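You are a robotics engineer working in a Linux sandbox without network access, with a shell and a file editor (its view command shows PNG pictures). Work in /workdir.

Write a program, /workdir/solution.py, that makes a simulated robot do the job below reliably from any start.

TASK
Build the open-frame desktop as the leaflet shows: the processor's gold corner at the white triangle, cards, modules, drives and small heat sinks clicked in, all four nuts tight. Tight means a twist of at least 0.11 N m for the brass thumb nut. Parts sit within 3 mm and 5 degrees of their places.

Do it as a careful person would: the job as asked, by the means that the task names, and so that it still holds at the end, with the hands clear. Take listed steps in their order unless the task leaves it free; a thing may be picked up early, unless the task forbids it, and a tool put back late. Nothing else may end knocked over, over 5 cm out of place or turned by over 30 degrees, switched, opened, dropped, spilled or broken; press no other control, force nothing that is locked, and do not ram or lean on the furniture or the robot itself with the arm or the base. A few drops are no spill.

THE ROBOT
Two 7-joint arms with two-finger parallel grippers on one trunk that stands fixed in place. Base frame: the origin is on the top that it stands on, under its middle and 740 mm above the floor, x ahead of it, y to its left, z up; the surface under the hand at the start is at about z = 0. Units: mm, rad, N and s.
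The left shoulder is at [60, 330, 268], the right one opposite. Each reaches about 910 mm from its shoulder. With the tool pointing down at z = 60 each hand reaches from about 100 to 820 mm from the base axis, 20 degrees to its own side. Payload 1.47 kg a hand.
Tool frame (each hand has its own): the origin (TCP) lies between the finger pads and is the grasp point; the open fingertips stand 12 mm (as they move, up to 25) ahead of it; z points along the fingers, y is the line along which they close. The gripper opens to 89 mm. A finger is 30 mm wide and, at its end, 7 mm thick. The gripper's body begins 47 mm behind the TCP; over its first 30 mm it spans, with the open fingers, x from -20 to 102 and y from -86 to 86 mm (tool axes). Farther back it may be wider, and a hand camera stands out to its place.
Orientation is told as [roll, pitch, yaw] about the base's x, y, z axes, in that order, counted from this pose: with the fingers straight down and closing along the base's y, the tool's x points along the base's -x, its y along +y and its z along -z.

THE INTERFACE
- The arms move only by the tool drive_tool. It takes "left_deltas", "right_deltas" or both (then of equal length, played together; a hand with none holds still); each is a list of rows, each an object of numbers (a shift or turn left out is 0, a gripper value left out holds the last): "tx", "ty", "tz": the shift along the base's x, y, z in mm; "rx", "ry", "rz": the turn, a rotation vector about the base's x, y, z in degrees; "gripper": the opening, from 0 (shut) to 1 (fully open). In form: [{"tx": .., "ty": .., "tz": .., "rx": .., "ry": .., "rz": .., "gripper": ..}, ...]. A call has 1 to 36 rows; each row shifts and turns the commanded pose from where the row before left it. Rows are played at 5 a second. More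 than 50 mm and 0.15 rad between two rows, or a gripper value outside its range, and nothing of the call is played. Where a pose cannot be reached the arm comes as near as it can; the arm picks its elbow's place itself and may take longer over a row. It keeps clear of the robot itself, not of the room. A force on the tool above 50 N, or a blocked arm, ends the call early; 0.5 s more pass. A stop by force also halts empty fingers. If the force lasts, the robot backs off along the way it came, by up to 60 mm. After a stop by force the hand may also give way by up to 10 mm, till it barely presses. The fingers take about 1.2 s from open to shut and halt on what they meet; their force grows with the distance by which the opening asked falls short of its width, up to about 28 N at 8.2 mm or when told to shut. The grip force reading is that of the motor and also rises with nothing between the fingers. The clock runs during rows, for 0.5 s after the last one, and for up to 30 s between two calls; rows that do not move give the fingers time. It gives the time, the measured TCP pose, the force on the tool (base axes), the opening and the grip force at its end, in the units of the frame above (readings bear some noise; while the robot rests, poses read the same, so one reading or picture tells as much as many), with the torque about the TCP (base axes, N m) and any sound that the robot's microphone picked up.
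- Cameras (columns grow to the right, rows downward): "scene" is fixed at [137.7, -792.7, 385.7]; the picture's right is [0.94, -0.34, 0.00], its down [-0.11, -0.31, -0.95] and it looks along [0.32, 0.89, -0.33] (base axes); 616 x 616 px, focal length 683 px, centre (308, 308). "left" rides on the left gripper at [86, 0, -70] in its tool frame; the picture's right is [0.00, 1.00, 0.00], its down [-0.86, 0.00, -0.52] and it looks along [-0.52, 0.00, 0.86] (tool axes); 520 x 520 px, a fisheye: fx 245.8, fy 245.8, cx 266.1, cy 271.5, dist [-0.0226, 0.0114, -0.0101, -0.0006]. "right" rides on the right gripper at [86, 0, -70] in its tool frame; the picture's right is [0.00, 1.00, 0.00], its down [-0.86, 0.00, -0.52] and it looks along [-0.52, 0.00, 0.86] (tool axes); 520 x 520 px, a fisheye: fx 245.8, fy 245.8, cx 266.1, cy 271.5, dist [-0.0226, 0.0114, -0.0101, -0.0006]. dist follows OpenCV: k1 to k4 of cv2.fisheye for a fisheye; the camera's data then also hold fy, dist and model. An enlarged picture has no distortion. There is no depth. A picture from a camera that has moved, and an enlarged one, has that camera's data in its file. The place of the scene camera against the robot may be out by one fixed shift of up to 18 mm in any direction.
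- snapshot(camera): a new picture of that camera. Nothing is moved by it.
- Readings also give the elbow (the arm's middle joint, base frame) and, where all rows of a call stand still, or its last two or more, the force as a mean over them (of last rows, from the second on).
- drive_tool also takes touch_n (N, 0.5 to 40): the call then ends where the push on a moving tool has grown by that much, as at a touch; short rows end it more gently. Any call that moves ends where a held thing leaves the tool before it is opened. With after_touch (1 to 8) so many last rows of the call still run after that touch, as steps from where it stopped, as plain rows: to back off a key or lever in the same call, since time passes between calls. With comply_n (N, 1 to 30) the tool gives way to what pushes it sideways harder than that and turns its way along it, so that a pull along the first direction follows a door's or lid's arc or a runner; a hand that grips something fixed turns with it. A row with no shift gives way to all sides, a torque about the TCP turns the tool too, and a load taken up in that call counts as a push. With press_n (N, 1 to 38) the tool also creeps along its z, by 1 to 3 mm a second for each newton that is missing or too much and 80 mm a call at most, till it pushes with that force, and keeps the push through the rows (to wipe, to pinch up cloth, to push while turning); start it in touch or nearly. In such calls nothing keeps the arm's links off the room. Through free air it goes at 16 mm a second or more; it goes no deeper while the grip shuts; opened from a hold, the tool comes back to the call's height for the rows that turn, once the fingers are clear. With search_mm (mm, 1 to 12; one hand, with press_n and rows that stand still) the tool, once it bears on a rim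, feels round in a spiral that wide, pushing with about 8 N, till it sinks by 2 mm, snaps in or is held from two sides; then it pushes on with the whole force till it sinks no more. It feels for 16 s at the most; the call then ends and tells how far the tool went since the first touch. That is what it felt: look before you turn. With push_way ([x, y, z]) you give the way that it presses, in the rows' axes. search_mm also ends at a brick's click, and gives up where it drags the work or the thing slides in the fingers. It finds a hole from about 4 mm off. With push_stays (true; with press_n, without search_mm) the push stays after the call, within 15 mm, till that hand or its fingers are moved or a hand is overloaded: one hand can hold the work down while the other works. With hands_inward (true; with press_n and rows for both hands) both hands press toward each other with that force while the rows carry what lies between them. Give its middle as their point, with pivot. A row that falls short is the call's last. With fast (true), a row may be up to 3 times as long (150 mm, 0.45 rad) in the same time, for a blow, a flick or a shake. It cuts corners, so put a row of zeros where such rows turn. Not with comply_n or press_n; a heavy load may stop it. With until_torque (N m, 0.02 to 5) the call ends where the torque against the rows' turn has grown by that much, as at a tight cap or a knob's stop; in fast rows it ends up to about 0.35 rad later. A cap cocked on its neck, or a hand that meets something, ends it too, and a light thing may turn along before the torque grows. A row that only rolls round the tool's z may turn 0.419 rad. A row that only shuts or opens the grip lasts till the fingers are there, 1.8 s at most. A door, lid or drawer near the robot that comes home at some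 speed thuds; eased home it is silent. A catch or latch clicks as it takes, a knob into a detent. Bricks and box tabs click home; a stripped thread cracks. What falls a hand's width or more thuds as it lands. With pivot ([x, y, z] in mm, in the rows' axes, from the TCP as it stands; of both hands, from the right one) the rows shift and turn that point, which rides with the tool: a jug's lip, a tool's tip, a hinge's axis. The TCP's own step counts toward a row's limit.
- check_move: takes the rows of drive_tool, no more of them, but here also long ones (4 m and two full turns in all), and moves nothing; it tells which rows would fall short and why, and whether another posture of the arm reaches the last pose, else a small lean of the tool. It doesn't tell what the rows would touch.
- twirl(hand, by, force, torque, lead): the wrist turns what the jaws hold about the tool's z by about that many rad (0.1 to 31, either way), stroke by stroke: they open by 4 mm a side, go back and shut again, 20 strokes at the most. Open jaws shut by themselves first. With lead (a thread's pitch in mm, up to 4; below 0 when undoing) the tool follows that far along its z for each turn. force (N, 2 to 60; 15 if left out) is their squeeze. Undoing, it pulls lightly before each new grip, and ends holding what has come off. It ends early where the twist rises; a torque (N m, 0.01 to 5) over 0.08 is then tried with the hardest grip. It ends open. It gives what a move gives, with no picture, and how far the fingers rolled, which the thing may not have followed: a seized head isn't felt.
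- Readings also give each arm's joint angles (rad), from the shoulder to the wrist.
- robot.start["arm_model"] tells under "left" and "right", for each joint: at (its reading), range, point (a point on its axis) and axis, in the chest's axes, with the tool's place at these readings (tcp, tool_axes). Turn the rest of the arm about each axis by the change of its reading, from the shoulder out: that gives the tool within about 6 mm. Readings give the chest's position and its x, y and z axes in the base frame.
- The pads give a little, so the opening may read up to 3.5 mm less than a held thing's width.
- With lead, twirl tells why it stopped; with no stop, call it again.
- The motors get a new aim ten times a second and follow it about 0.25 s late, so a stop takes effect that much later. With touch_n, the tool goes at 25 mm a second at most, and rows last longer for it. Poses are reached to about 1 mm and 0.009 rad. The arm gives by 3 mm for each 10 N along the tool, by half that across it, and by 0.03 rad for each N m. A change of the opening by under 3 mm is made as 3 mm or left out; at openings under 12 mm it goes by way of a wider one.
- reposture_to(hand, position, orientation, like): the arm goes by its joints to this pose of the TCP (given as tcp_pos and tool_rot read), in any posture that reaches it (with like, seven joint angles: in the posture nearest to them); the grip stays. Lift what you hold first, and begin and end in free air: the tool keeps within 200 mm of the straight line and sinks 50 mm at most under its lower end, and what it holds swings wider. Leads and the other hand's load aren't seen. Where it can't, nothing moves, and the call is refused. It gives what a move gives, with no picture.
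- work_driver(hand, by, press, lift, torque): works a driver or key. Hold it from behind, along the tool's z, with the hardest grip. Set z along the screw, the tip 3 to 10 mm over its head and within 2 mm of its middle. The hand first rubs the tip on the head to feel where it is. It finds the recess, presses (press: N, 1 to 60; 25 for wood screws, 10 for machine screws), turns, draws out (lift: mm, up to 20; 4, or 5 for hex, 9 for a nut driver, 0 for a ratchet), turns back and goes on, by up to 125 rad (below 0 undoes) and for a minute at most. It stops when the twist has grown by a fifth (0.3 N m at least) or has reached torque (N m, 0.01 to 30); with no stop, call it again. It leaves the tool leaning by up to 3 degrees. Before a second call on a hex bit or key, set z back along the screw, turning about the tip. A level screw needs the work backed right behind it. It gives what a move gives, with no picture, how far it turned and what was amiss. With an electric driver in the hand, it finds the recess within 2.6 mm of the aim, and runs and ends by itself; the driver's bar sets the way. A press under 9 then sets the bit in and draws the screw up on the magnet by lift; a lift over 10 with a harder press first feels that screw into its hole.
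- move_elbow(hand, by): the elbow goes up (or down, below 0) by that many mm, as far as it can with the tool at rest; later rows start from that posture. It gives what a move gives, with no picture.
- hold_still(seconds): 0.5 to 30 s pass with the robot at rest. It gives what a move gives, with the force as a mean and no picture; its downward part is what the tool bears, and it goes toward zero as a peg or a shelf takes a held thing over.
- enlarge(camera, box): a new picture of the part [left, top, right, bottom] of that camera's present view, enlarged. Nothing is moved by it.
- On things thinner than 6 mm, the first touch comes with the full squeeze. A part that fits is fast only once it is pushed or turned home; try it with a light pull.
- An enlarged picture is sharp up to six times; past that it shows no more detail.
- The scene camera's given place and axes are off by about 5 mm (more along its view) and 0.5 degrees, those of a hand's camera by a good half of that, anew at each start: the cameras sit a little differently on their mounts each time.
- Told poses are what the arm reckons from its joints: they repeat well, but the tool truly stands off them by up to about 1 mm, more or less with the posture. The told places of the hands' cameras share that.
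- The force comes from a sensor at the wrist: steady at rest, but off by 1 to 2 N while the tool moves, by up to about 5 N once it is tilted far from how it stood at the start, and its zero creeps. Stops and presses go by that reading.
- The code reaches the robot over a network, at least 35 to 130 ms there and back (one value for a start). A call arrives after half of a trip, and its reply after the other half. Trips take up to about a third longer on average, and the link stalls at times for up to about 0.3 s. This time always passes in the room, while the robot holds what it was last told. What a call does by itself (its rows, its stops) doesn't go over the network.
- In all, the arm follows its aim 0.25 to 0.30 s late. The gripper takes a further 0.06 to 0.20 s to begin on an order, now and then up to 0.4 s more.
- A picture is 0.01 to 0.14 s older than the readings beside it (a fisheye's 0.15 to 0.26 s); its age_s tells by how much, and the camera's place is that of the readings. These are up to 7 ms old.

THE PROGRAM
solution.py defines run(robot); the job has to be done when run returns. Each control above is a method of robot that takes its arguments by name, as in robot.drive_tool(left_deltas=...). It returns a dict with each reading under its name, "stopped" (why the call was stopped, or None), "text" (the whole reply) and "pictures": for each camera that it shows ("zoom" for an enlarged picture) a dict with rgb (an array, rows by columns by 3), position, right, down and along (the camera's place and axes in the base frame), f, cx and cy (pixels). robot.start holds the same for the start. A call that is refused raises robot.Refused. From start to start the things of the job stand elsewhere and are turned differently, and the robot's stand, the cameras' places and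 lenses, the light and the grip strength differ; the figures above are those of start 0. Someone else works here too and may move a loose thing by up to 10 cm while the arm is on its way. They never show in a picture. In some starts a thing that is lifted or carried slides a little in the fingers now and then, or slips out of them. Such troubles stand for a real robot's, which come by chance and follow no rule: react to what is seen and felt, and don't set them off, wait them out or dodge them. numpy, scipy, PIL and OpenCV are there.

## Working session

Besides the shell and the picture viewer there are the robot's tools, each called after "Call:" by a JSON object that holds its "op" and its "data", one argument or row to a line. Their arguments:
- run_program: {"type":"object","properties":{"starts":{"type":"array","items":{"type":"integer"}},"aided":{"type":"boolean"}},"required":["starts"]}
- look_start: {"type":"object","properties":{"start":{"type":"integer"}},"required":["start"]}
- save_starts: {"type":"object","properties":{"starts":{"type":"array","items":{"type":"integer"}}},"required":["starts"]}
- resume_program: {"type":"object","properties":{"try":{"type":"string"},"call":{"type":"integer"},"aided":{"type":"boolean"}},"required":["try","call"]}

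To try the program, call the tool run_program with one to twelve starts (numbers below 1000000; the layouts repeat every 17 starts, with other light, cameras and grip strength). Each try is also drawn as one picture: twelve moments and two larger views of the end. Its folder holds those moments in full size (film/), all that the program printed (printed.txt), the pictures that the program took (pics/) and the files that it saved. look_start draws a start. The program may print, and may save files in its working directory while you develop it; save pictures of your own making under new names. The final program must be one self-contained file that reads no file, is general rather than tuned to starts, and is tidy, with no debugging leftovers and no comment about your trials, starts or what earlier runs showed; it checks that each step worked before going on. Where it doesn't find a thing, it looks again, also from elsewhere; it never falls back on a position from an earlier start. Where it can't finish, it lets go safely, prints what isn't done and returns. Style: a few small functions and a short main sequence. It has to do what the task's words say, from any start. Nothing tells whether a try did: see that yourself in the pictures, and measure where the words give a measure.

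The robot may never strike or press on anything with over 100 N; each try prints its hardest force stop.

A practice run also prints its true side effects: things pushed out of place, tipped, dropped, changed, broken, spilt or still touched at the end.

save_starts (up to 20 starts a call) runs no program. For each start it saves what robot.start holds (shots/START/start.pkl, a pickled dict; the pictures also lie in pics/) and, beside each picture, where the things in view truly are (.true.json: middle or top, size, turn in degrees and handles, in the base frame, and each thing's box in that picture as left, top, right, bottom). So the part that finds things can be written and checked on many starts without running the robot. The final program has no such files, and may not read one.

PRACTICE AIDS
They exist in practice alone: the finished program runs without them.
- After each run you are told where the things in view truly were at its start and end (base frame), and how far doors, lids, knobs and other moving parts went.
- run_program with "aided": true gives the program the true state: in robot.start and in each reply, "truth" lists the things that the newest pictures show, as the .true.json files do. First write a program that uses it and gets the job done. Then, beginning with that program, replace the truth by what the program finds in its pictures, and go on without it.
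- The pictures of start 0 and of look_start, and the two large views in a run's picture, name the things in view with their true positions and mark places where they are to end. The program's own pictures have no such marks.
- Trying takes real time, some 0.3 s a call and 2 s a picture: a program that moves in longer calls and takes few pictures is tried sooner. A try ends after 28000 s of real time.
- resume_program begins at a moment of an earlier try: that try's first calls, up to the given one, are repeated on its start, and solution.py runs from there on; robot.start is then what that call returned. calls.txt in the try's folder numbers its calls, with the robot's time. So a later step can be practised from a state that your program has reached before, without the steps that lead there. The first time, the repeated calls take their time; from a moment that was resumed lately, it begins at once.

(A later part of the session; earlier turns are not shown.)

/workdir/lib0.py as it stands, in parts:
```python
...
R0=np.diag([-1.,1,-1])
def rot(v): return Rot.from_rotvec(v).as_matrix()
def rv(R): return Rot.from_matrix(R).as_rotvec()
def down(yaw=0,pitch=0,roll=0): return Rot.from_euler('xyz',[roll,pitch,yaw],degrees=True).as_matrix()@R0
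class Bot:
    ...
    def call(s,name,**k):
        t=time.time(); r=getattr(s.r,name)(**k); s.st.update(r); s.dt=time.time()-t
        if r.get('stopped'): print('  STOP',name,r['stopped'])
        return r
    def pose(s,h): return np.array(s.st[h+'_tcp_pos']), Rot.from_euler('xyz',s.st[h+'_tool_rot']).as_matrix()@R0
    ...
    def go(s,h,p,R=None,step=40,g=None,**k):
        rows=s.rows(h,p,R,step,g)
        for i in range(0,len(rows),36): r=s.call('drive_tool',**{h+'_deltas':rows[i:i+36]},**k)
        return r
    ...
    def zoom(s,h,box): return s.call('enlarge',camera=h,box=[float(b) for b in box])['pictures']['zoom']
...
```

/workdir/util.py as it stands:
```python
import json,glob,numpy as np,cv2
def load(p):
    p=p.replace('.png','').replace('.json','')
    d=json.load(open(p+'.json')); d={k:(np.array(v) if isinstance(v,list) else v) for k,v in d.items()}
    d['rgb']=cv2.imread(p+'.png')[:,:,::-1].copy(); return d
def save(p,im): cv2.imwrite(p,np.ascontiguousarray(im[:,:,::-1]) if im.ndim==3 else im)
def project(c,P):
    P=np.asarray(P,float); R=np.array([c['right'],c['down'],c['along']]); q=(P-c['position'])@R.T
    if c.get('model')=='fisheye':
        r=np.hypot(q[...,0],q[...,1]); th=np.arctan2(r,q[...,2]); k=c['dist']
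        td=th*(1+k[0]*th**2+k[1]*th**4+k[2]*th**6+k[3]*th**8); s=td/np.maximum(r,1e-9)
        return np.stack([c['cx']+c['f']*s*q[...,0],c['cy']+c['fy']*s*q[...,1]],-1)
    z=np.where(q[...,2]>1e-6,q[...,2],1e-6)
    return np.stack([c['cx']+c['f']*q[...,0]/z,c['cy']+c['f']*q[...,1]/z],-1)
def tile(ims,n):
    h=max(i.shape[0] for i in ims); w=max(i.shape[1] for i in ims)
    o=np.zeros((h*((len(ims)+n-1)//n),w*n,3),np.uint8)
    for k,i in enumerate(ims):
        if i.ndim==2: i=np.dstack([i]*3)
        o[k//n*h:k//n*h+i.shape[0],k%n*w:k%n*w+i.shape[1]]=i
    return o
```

View /workdir/v/a.png

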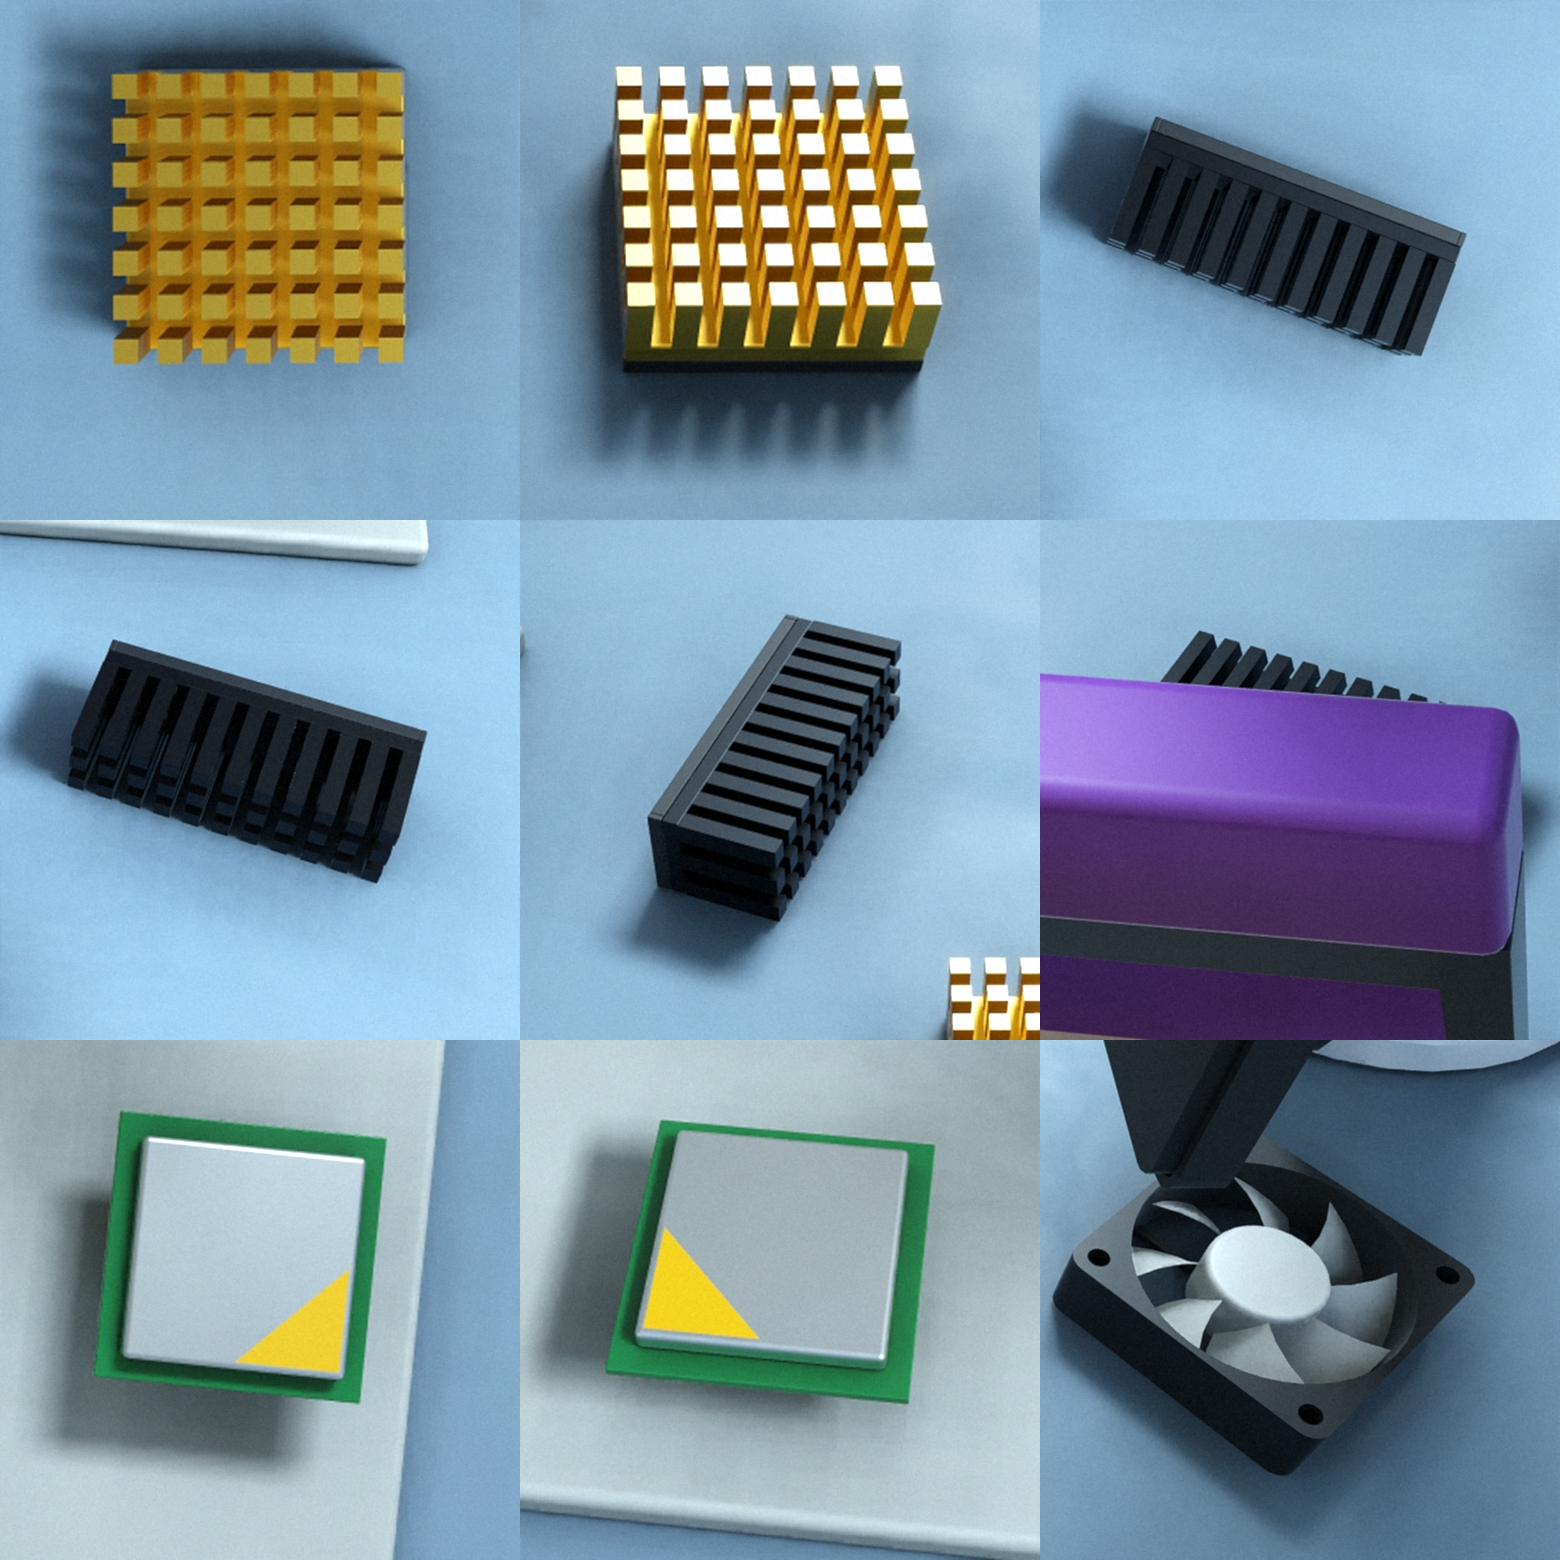

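View /workdir/v/b.png

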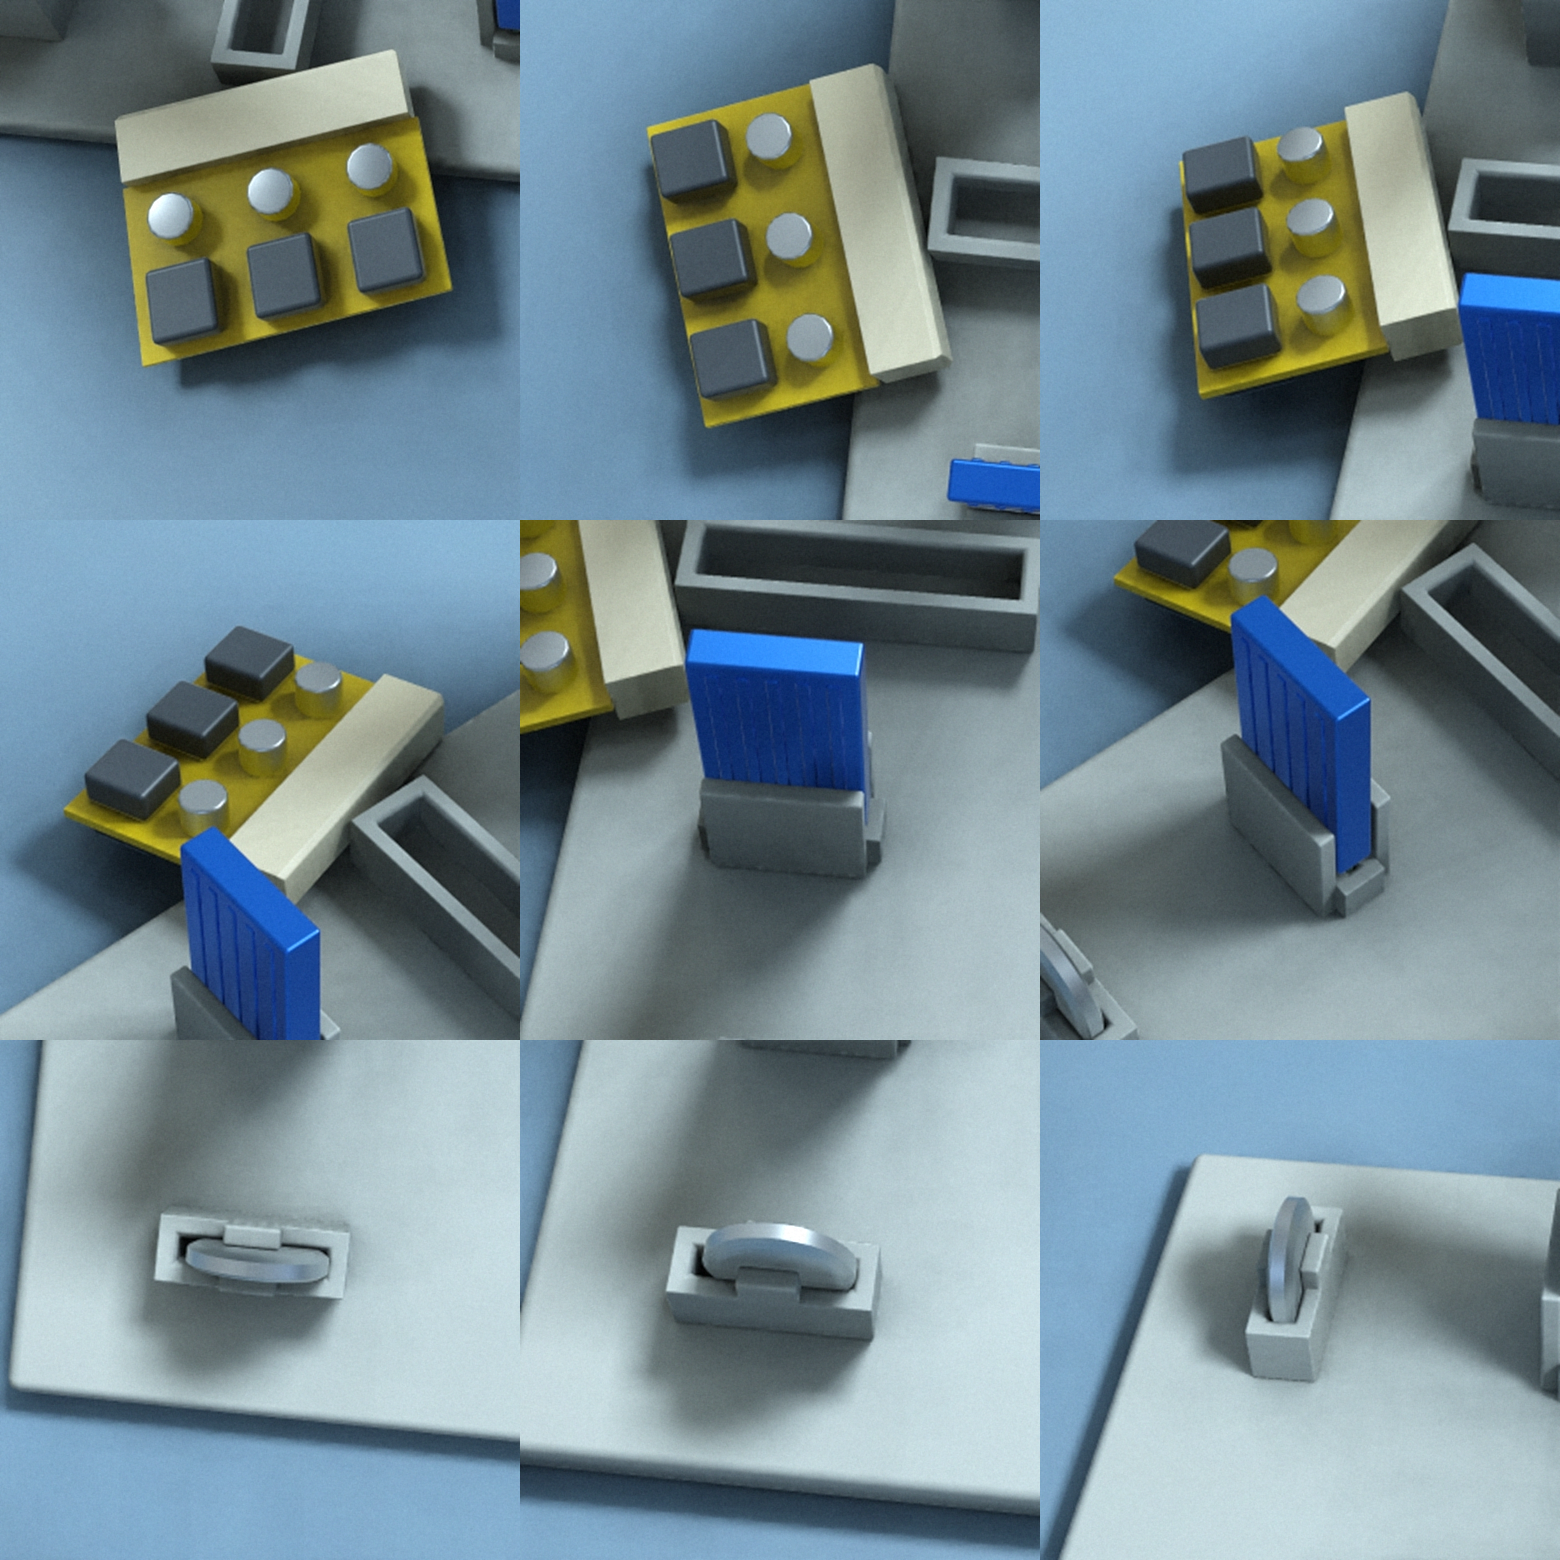

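View /workdir/v/c.png

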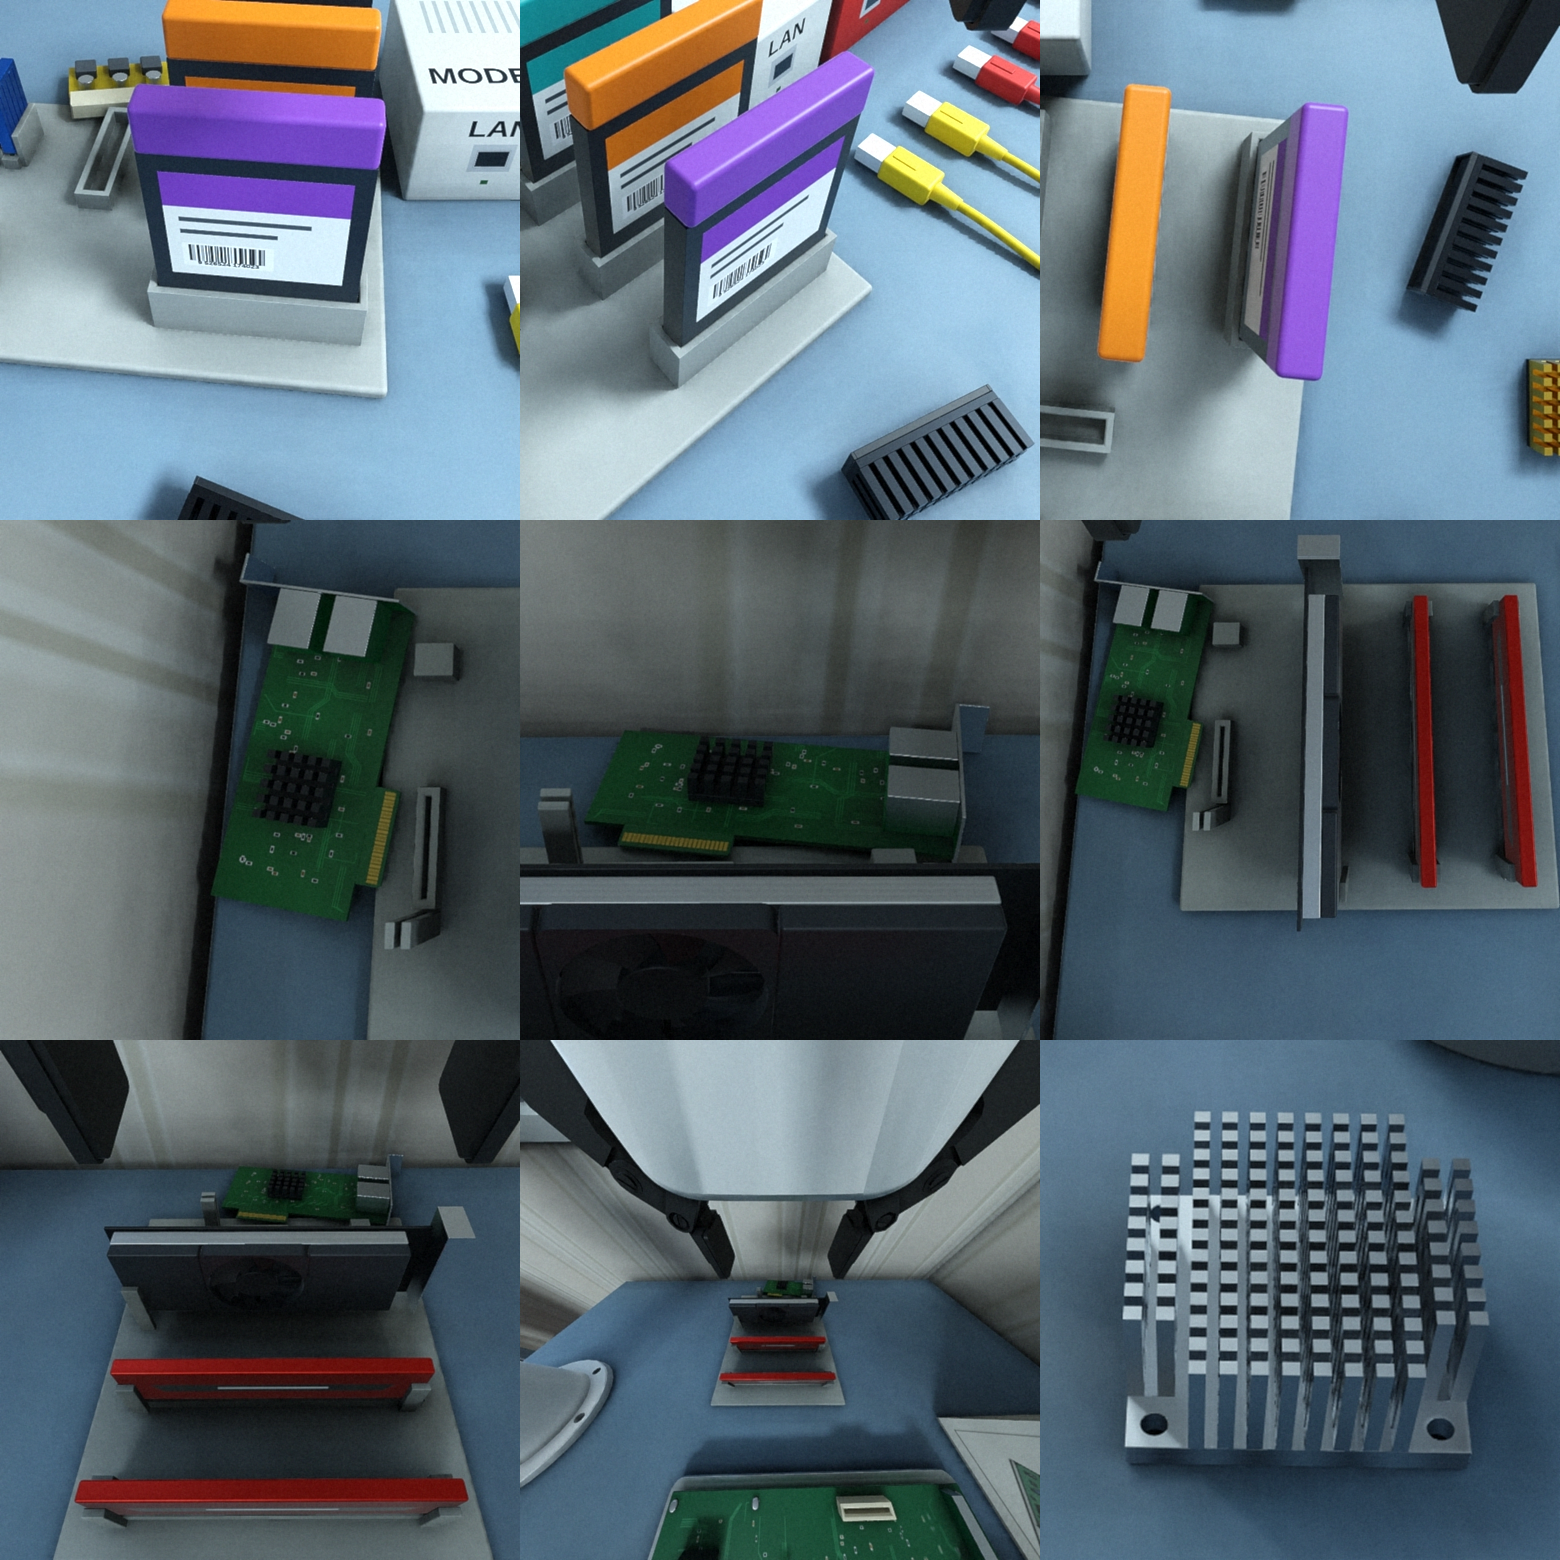

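```bash
cd /workdir; cat > kin0.py <<'E'
import numpy as np,pickle
from lib0 import *
class Kin:
    def __init__(s,start,h):
        m=start['arm_model'][h]; s.at=np.array(m['at']); s.lim=np.array(m['range'])
        C=np.array(start['chest axes']).T; c=np.array(start['chest position'])
        s.pt=np.array(m['point'])@C.T+c; s.ax=np.array(m['axis'])@C.T; s.ax/=np.linalg.norm(s.ax,axis=1)[:,None]
        s.tcp=C@m['tcp']+c; s.R=C@np.array(m['tool_axes']).T
    def fk(s,q):
        R=np.eye(3); t=np.zeros(3); P=[];A=[]
        for i in range(7):
            P.append(R@s.pt[i]+t); A.append(R@s.ax[i])
            Q=rot(s.ax[i]*(q[i]-s.at[i])); t=t+R@(s.pt[i]-Q@s.pt[i]); R=R@Q
        return R@s.tcp+t,R@s.R,np.array(P),np.array(A)
    def step(s,q,p,R,w=None):
        for _ in range(4):
            pp,RR,P,A=s.fk(q); e=np.r_[(p-pp)/300,rv(R@RR.T)]
            J=np.vstack([np.cross(A,pp-P).T/300,A.T])
            q=q+J.T@np.linalg.solve(J@J.T+1e-5*np.eye(6),e)
        return q
    def line(s,q,p,R,n=20):
        p0,Ra,_,_=s.fk(q); w=rv(R@Ra.T)
        for k in range(1,n+1): q=s.step(q,p0+(p-p0)*k/n,rot(w*k/n)@Ra)
        return q
if __name__=='__main__':
    np.set_printoptions(precision=3,suppress=True,linewidth=200)
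    st=pickle.load(open('shots/0/start.pkl','rb')); K=Kin(st,'left')
    qs=np.array([[0.819, -0.386, -0.424, 2.274, -0.164, 1.227, -2.662],[0.873, -0.202, -0.393, 2.04, -0.079, 1.29, -2.63],[0.82, -0.433, -0.264, 2.346, -0.361, 0.946, -2.402]])
    import re
    L=[eval(re.findall(r'\[[^\]]*\]',l)[-1]) for l in open('runs/005_start0/printed.txt') if l.startswith('move') or l.startswith('[')]
    for qs in (qs,np.array(L)):
      for a,b in zip(qs,qs[1:]):
        p,R,P,A=K.fk(b); print(b, K.line(a,p,R)-b, p)
    print(K.fk(np.zeros(7))[2],K.fk(np.zeros(7))[3],K.fk(np.zeros(7))[:2])
    K=Kin(st,'right');print(K.fk(np.zeros(7))[2],K.fk(np.zeros(7))[3],K.fk(np.zeros(7))[:2])
E
python3 kin0.py; python3 -c "
from util import *
import pickle
out=[]
for s in range(17):
    S=pickle.load(open(f'shots/{s}/start.pkl','rb'))
    X,Y=np.meshgrid(np.arange(900,-100,-3.),np.arange(900,-500,-3.),indexing='ij')
    P=np.stack([X,Y,0*X],-1); c=S['pictures']['left']; uv=project(c,P).astype(np.float32)
    im=cv2.remap(c['rgb'],uv[...,0],uv[...,1],1); 
    for g in range(0,900,100): im[:,(900-g)//3][::3]=255; im[(900-g)//3-1,::3]=255
    cv2.putText(im,str(s),(5,30),0,1,(255,255,0),2); out.append(im)
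save('v/a.png',tile(out[:16],4))
"
```

```text
[ 0.873 -0.202 -0.393  2.04  -0.079  1.29  -2.63 ] [ 0.005 -0.    -0.004 -0.    -0.001  0.     0.001] [443.382 148.937 297.082]
[ 0.82  -0.433 -0.264  2.346 -0.361  0.946 -2.402] [ 0.003 -0.    -0.003 -0.    -0.002  0.     0.001] [442.723 149.576 295.907]
[ 0.874  0.136 -0.469  2.232  0.264  1.309 -2.887] [ 0.019  0.001 -0.02  -0.     0.003  0.001 -0.002] [347.216 153.562 116.231]
[ 0.913  0.244 -0.375  2.094  0.368  1.321 -2.798] [ 0.019  0.002 -0.021 -0.     0.004  0.002 -0.004] [348.995  76.299 116.019]
[ 0.536  0.264 -0.36   2.059  0.182  1.375 -3.063] [ 0.164  0.022 -0.176 -0.002  0.043  0.009 -0.039] [417.976 234.474 115.637]
[ 0.602  0.325 -0.271  1.967  0.25   1.389 -2.93 ] [ 0.015  0.001 -0.016 -0.     0.004  0.001 -0.004] [418.572 154.941 115.657]
[ 0.654  0.415 -0.185  1.831  0.307  1.408 -2.805] [ 0.019  0.002 -0.021 -0.     0.007  0.002 -0.006] [417.712  75.598 115.491]
[ 0.726  0.548 -0.147  1.628  0.372  1.456 -2.695] [-0.015 -0.001  0.018  0.001 -0.008 -0.003  0.006] [417.44   -4.79  115.692]
[ 0.358  0.436 -0.208  1.796  0.164  1.461 -3.06 ] [ 0.102  0.012 -0.119 -0.002  0.042  0.008 -0.035] [477.624 233.035 115.544]
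[ 0.426  0.483 -0.131  1.714  0.209  1.468 -2.927] [ 0.016  0.001 -0.019 -0.     0.007  0.002 -0.006] [477.923 154.154 116.56 ]
[ 0.487  0.586 -0.061  1.553  0.246  1.51  -2.791] [ 0.014  0.001 -0.019 -0.     0.008  0.002 -0.006] [478.607  75.758 116.199]
[ 0.571  0.723 -0.033  1.333  0.297  1.567 -2.679] [-0.013 -0.     0.019  0.001 -0.011 -0.002  0.007] [477.752  -4.297 116.084]
[ 0.466  0.257 -0.079  1.852  0.213  1.545 -2.819] [ 0.028  0.001 -0.031 -0.     0.006  0.001 -0.005] [417.84  129.187 180.769]
[ 0.618 -0.4    0.024  2.592  0.01   0.949 -2.506] [-0.048 -0.001  0.046 -0.     0.022  0.    -0.018] [327.579 130.006 175.213]
[ 0.438 -0.124 -0.25   2.353  0.525  1.154 -2.178] [ 0.002 -0.    -0.002  0.    -0.    -0.     0.   ] [399.354 162.655 181.708]
[ 0.546 -0.223  0.143  2.435  0.045  0.929 -1.435] [-0.001 -0.     0.001 -0.     0.     0.    -0.   ] [354.296  84.373 174.963]
[ 0.456 -0.649 -0.061  2.906  0.59   0.518 -1.112] [-0.003  0.     0.003 -0.     0.003  0.001 -0.002] [362.471 161.968 181.232]
[ 0.279 -0.082  0.326  2.286  0.035  0.935 -0.464] [ 0.004  0.    -0.004  0.    -0.    -0.     0.   ] [409.55   85.316 175.675]
[[  60.068  329.924  268.   ]
 [  60.068  329.924  268.   ]
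 [  60.094  329.979  560.998]
 [ 112.532  329.962  561.026]
 [  34.99   329.959  903.573]
 [  34.99   329.959  903.573]
 [ -40.993  329.857 1000.58 ]] [[ 0.  0. -1.]
 [-0.  1.  0.]
 [-0.  0. -1.]
 [-0.  1. -0.]
 [-0. -0. -1.]
 [-0.  1. -0.]
 [-0. -0. -1.]] (array([ -41.008,  329.808, 1150.38 ]), array([[-1.,  0.,  0.],
       [-0., -1.,  0.],
       [ 0.,  0.,  1.]]))
[[  60.332 -330.076  268.   ]
 [  60.332 -330.076  268.   ]
 [  60.288 -330.087  561.   ]
 [ 112.832 -330.029  561.065]
 [  35.319 -330.047  903.573]
 [  35.319 -330.047  903.573]
 [ -40.647 -330.148 1000.619]] [[ 0.  0.  1.]
 [-0.  1.  0.]
 [-0. -0.  1.]
 [-0.  1.  0.]
 [ 0. -0.  1.]
 [-0.  1. -0.]
 [-0. -0.  1.]] (array([ -40.629, -330.148, 1150.419]), array([[-1.,  0., -0.],
       [-0., -1., -0.],
       [-0.,  0.,  1.]]))
```

View /workdir/v/a.png

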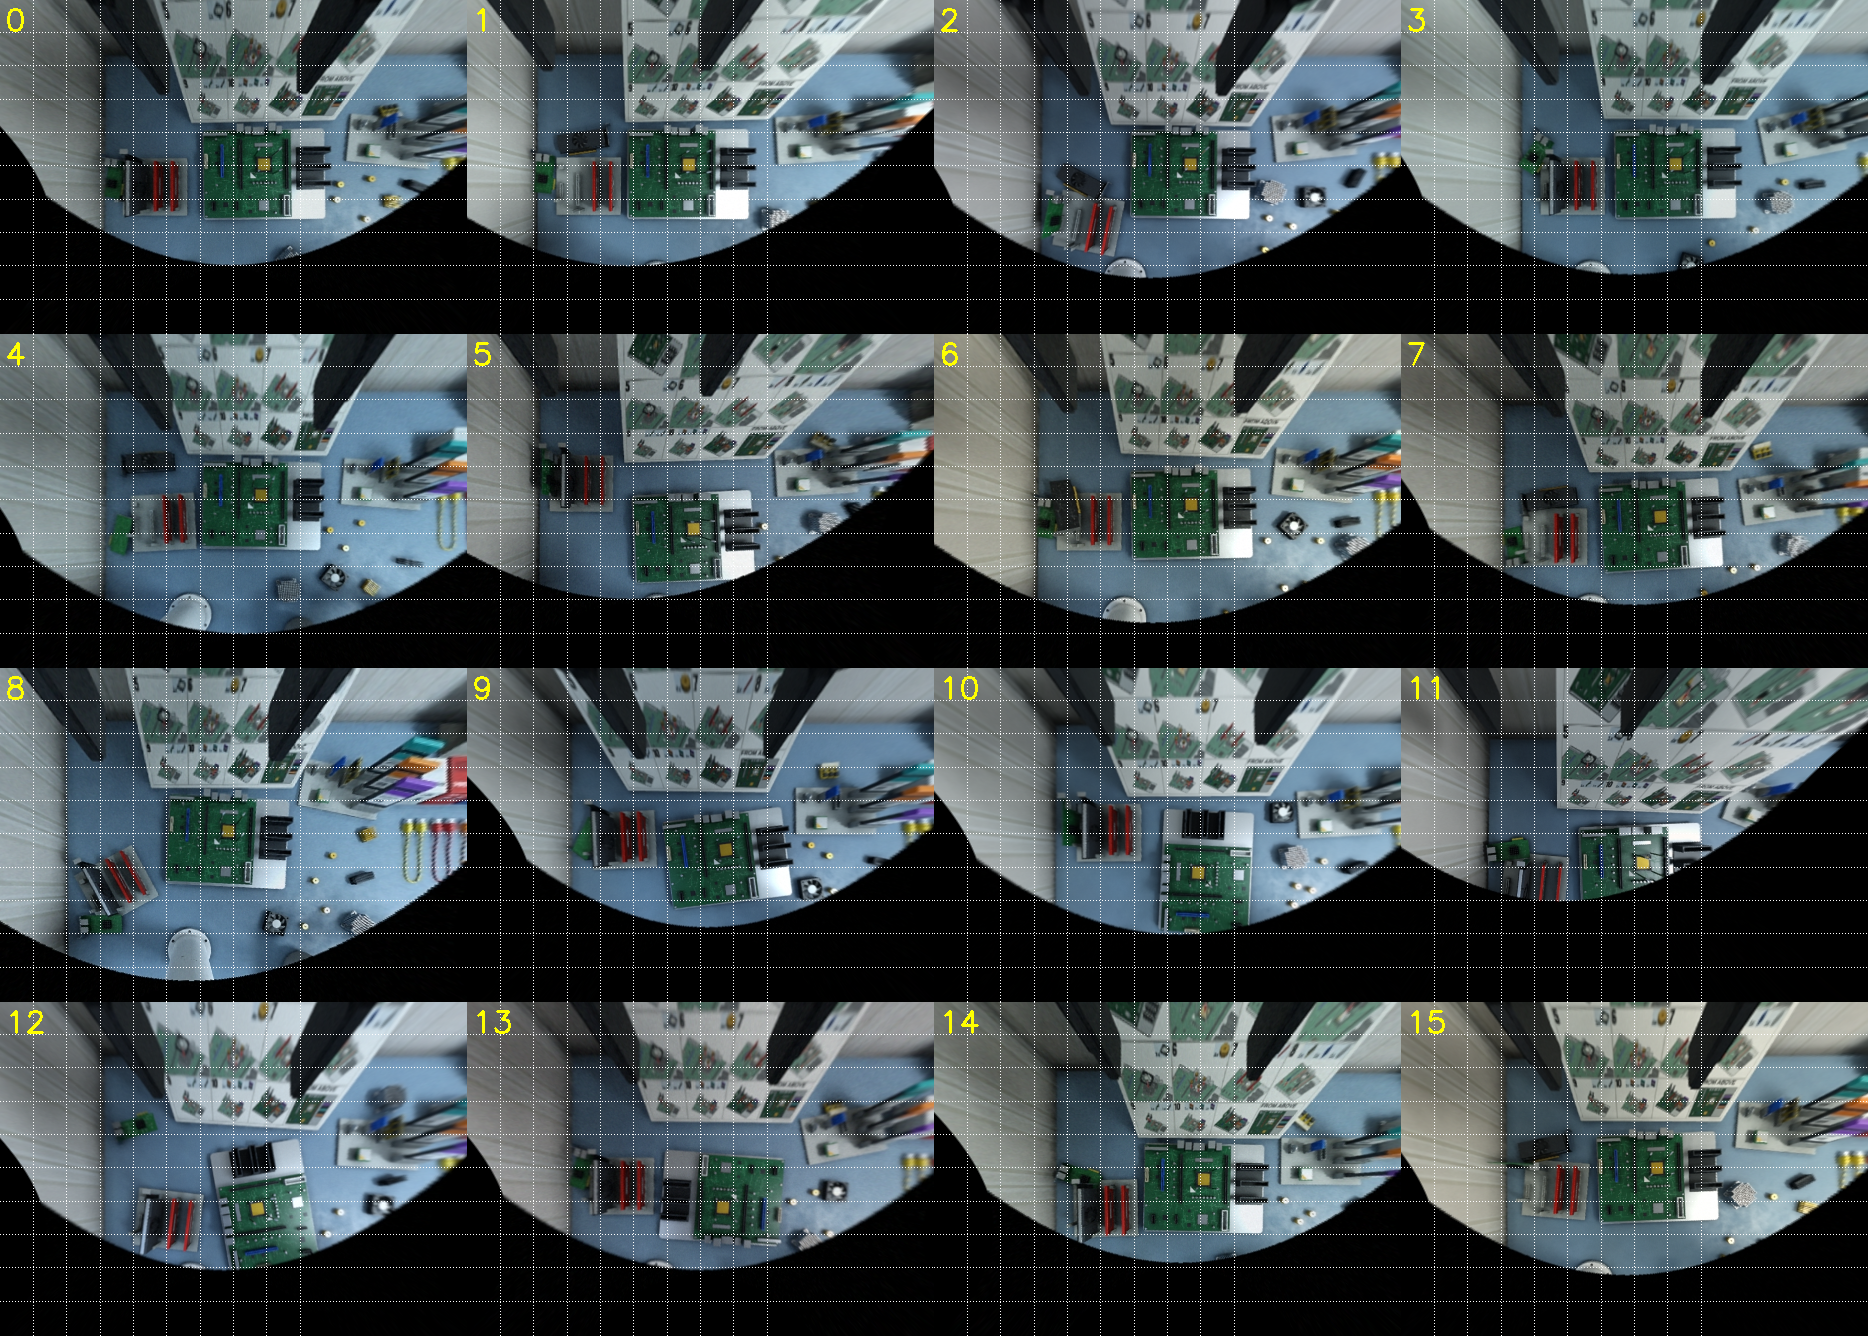

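```bash
cd /workdir; cat > exp.py <<'E'
from util import project
def run(robot):
    b=Bot(robot); log=[]
    sc=robot.start['pictures']['scene']
    def shot(h,half=150,up=100):
        p,R=b.pose(h); P=p-R[:,2]*up; u=project(sc,P); w=sc['f']*half/np.linalg.norm(P-sc['position'])
        z=b.zoom('scene',[max(u[0]-w,0),max(u[1]-w,0),min(u[0]+w,616),min(u[1]+w,616)])
        log.append((z,{k:v for k,v in b.st.items() if k!='pictures'}))
    b.go('right',[380,-150,130])
    for yaw,g in [(-20,1),(-110,1),(-110,.4),(-110,0),(-200,0)]:
        b.go('right',[380,-150,130],down(yaw),g=g); r=b.call('drive_tool',right_deltas=[{'gripper':g}]); print(g,r['time'],r['right_finger_gap'],r['right_grasp_force'],r['right_tcp_pos'])
        shot('right',85,50); shot('right',190,160)
        b.zoom('right',[200,260,330,390])
    for i in range(4):
        r=b.call('drive_tool',right_deltas=[{'tx':0}]*2); print(r['time'],r['right_tcp_pos'],r['right_tool_rot'])
    for d in (0.3,0.3,-0.3,-0.3,1,-1,5,-5):
        r=b.call('drive_tool',right_deltas=[{'tx':d}]); print(d,r['time'],r['right_tcp_pos'],r['right_tool_rot'])
    r=robot.check_move(right_deltas=[{'tx':-200,'ty':-150},{'tx':900}]); print(r)
    b.go('right',[380,-150,280])
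    q=b.st['right_joint angles']; print(q,b.st['time'])
    r=b.call('reposture_to',hand='right',position=[300,-50,280],orientation=[0,0,2.0],like=[0.86,-.2,0,2.1,0,1.2,2.0]); print(r['text'],b.dt)
    r=b.call('reposture_to',hand='right',position=[300,-50,280],orientation=[0,0,2.0],like=[0.56,-.2,0.3,2.1,0,1.2,2.0]); print(r['time'],r['right_joint angles'],r['right_tcp_pos'])
    r=b.call('reposture_to',hand='right',position=[400,-250,280],orientation=[0,0,2.0],like=[0.23,-.2,0,2.1,0,1.2,1.4]); print(r['time'],r['right_joint angles'],r['right_tcp_pos'])
    pickle.dump(log,open('log.pkl','wb'))
E
(echo "import sys; sys.path.insert(0,'/workdir')"; cat lib0.py exp.py) > solution.py
```

```text
(no output)
```

Call:
{"op": "run_program", "data": {
  "starts": [0]
}}

```text
start 0: the program ran to its end; ended at 37 s after 43 calls; force stops 0; side effects: none; picture: runs/007_start0/film.png
truly, at the start (base frame, mm): computer frame middle [381.0, 117.0, 40.0], turned -89.0 degrees; processor middle [445.0, -188.0, 20.0], turned -96.0 degrees; processor cooler middle [129.0, 39.0, 13.0], turned -136.0 degrees; cooler fan middle [125.0, -197.0, 8.0], turned -49.0 degrees; network card middle [368.0, 556.0, 11.0], turned 95.0 degrees; graphics card middle [343.0, 457.0, 44.0], turned -90.0 degrees; memory stick middle [345.0, 409.0, 26.0], turned -90.0 degrees; memory stick middle [345.0, 365.0, 26.0], turned -90.0 degrees; teal disk drive middle [516.0, -328.0, 61.0], turned -96.0 degrees; orange disk drive middle [472.0, -323.0, 61.0], turned -96.0 degrees; purple disk drive middle [427.0, -319.0, 61.0], turned -96.0 degrees; power module middle [561.0, -247.0, 11.0], turned -26.0 degrees; flash module middle [519.0, -205.0, 30.0], turned -96.0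 degrees; coin cell middle [522.0, -161.0, 18.0], turned -96.0 degrees; chipset heat sink middle [302.0, -256.0, 7.0], turned -180.0 degrees; regulator heat sink middle [346.0, -322.0, 8.0], turned -111.0 degrees
truly, at the end (base frame, mm): computer frame middle [381.0, 117.0, 40.0], turned -89.0 degrees; processor middle [445.0, -188.0, 20.0], turned -96.0 degrees; processor cooler middle [129.0, 39.0, 13.0], turned -136.0 degrees; cooler fan middle [125.0, -197.0, 8.0], turned -49.0 degrees; network card middle [368.0, 556.0, 11.0], turned 95.0 degrees; graphics card middle [343.0, 457.0, 44.0], turned -90.0 degrees; memory stick middle [345.0, 409.0, 26.0], turned -90.0 degrees; memory stick middle [345.0, 365.0, 26.0], turned -90.0 degrees; teal disk drive middle [516.0, -328.0, 61.0], turned -96.0 degrees; orange disk drive middle [472.0, -323.0, 61.0], turned -96.0 degrees; purple disk drive middle [427.0, -319.0, 61.0], turned -96.0 degrees; power module middle [561.0, -247.0, 11.0], turned -26.0 degrees; flash module middle [519.0, -205.0, 30.0], turned -96.0 degrees; coin cell middle [522.0, -161.0, 18.0], turned -96.0 degrees; chipset heat sink middle [302.0, -256.0, 7.0], turned -180.0 degrees; regulator heat sink middle [346.0, -322.0, 8.0], turned -111.0 degrees
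1 3.6 88.8 0.1 [380.3, -150.0, 129.7]
1 8.2 88.8 0.1 [380.1, -150.2, 129.9]
0.4 10.9 36.0 0.1 [380.1, -150.2, 129.8]
0 13.5 0.0 22.8 [380.1, -150.3, 129.8]
0 18.0 0.0 22.8 [380.1, -149.8, 130.7]
19.5 [380.1, -149.8, 130.7] [0.005, 0.0, 2.794]
20.5 [380.1, -149.8, 130.7] [0.005, 0.0, 2.794]
21.6 [380.1, -149.8, 130.7] [0.005, 0.0, 2.794]
22.7 [380.1, -149.8, 130.7] [0.005, 0.0, 2.794]
0.3 23.5 [380.1, -149.8, 130.7] [0.005, 0.0, 2.794]
0.3 24.4 [380.1, -149.8, 130.7] [0.005, 0.0, 2.794]
-0.3 25.2 [380.1, -149.8, 130.7] [0.005, 0.0, 2.794]
-0.3 26.1 [380.1, -149.8, 130.7] [0.005, 0.0, 2.794]
1 27.0 [381.1, -150.2, 130.5] [0.005, 0.0, 2.794]
-1 27.8 [380.4, -149.8, 130.4] [0.005, 0.0, 2.794]
5 28.7 [384.8, -150.3, 130.3] [0.005, -0.002, 2.794]
-5 29.6 [380.3, -149.8, 130.5] [0.004, 0.0, 2.794]
{'stopped': None, 'text': 'right hand would fall short: row 2 (row 2: joint 1 at its end (1 is at the shoulder); short by 307.0 mm and 0.0 rad; no clear posture reaches the last pose from here)', 'right hand would fall short': 'row 2 (row 2: joint 1 at its end (1 is at the shoulder); short by 307.0 mm and 0.0 rad; no clear posture reaches the last pose from here)', 'pictures': {}}
[0.148, -0.398, 0.312, 2.264, 0.122, 1.262, 0.747] 31.1
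time: 33.4
left_tcp_pos: [413.3, 209.1, 267.1]
left_tool_rot: [-0.002, 0.0, 0.003]
left_contact_force: [0.0, -0.1, -0.1]
left_ft_torque: [0.02, 0.0, 0.01]
left_finger_gap: 88.8
left_grasp_force: 0.1
left_joint angles: [0.819, -0.386, -0.424, 2.274, -0.164, 1.227, -2.662]
left_elbow: [31.0, 392.9, 557.0]
right_tcp_pos: [299.9, -49.9, 279.9]
right_tool_rot: [0.0, 0.002, 1.998]
right_contact_force: [0.1, 0.0, 0.3]
right_ft_torque: [0.01, 0.02, 0.0]
right_finger_gap: 0.0
right_grasp_force: 23.0
right_joint angles: [0.859, -0.368, 0.003, 2.257, 0.0, 1.253, 2.005]
right_elbow: [23.1, -373.0, 560.1]
chest position: [0.2, -0.1, 268.0]
chest axes: [[1.0, 0.0, 0.0], [0.0, 1.0, 0.0], [0.0, 0.0, 1.0]] 1.434157133102417
34.4 [0.7, -0.372, 0.14, 2.257, 0.052, 1.255, 1.957] [300.0, -50.0, 280.0]
36.8 [0.216, -0.436, 0.014, 2.311, 0.005, 1.267, 1.37] [400.3, -249.2, 280.6]
```

```bash
cd /workdir; cat > t.py <<'E'
from util import *
from lib0 import *
L=pickle.load(open('runs/007_start0/log.pkl','rb'))
def grid(im,x0,x1,y0,y1,s,step):
    im=im.copy()
    for x in range(int(np.ceil(x0/step))*step,x1,step):
        u=int((x-x0)*s); im[::4,u]=(255,0,0); cv2.putText(im,str(x),(u+1,10),0,.35,(255,255,0))
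    for y in range(int(np.ceil(y0/step))*step,y1,step):
        v=int((y-y0)*s); im[v,::4]=(255,0,0); cv2.putText(im,str(y),(0,v-1),0,.35,(255,255,0))
    return im
out=[]
for i,ax,(x0,x1,y0,y1,s,step) in [(2,1,(-100,100,-130,40,3,10)),(4,1,(-100,100,-130,40,3,10)),(6,1,(-100,100,-130,40,3,10)),(0,0,(-70,130,-130,40,3,10)),(1,0,(-180,180,-330,40,1.6,20)),(3,1,(-180,180,-330,40,1.6,20))]:
    z,st=L[i]; p=np.array(st['right_tcp_pos']); R=Rot.from_euler('xyz',st['right_tool_rot']).as_matrix()@R0
    V,U=np.mgrid[y0:y1:1/s,x0:x1:1/s]; P=p+U[...,None]*R[:,ax]+V[...,None]*R[:,2]
    uv=project(z,P).astype(np.float32); im=cv2.remap(z['rgb'],uv[...,0],uv[...,1],1); im=(255*(im/255)**.6).astype(np.uint8)
    out.append(grid(im,x0,x1,y0,y1,s,step))
save('v/a.png',tile(out,3))
E
python3 t.py
```

```text
(no output)
```

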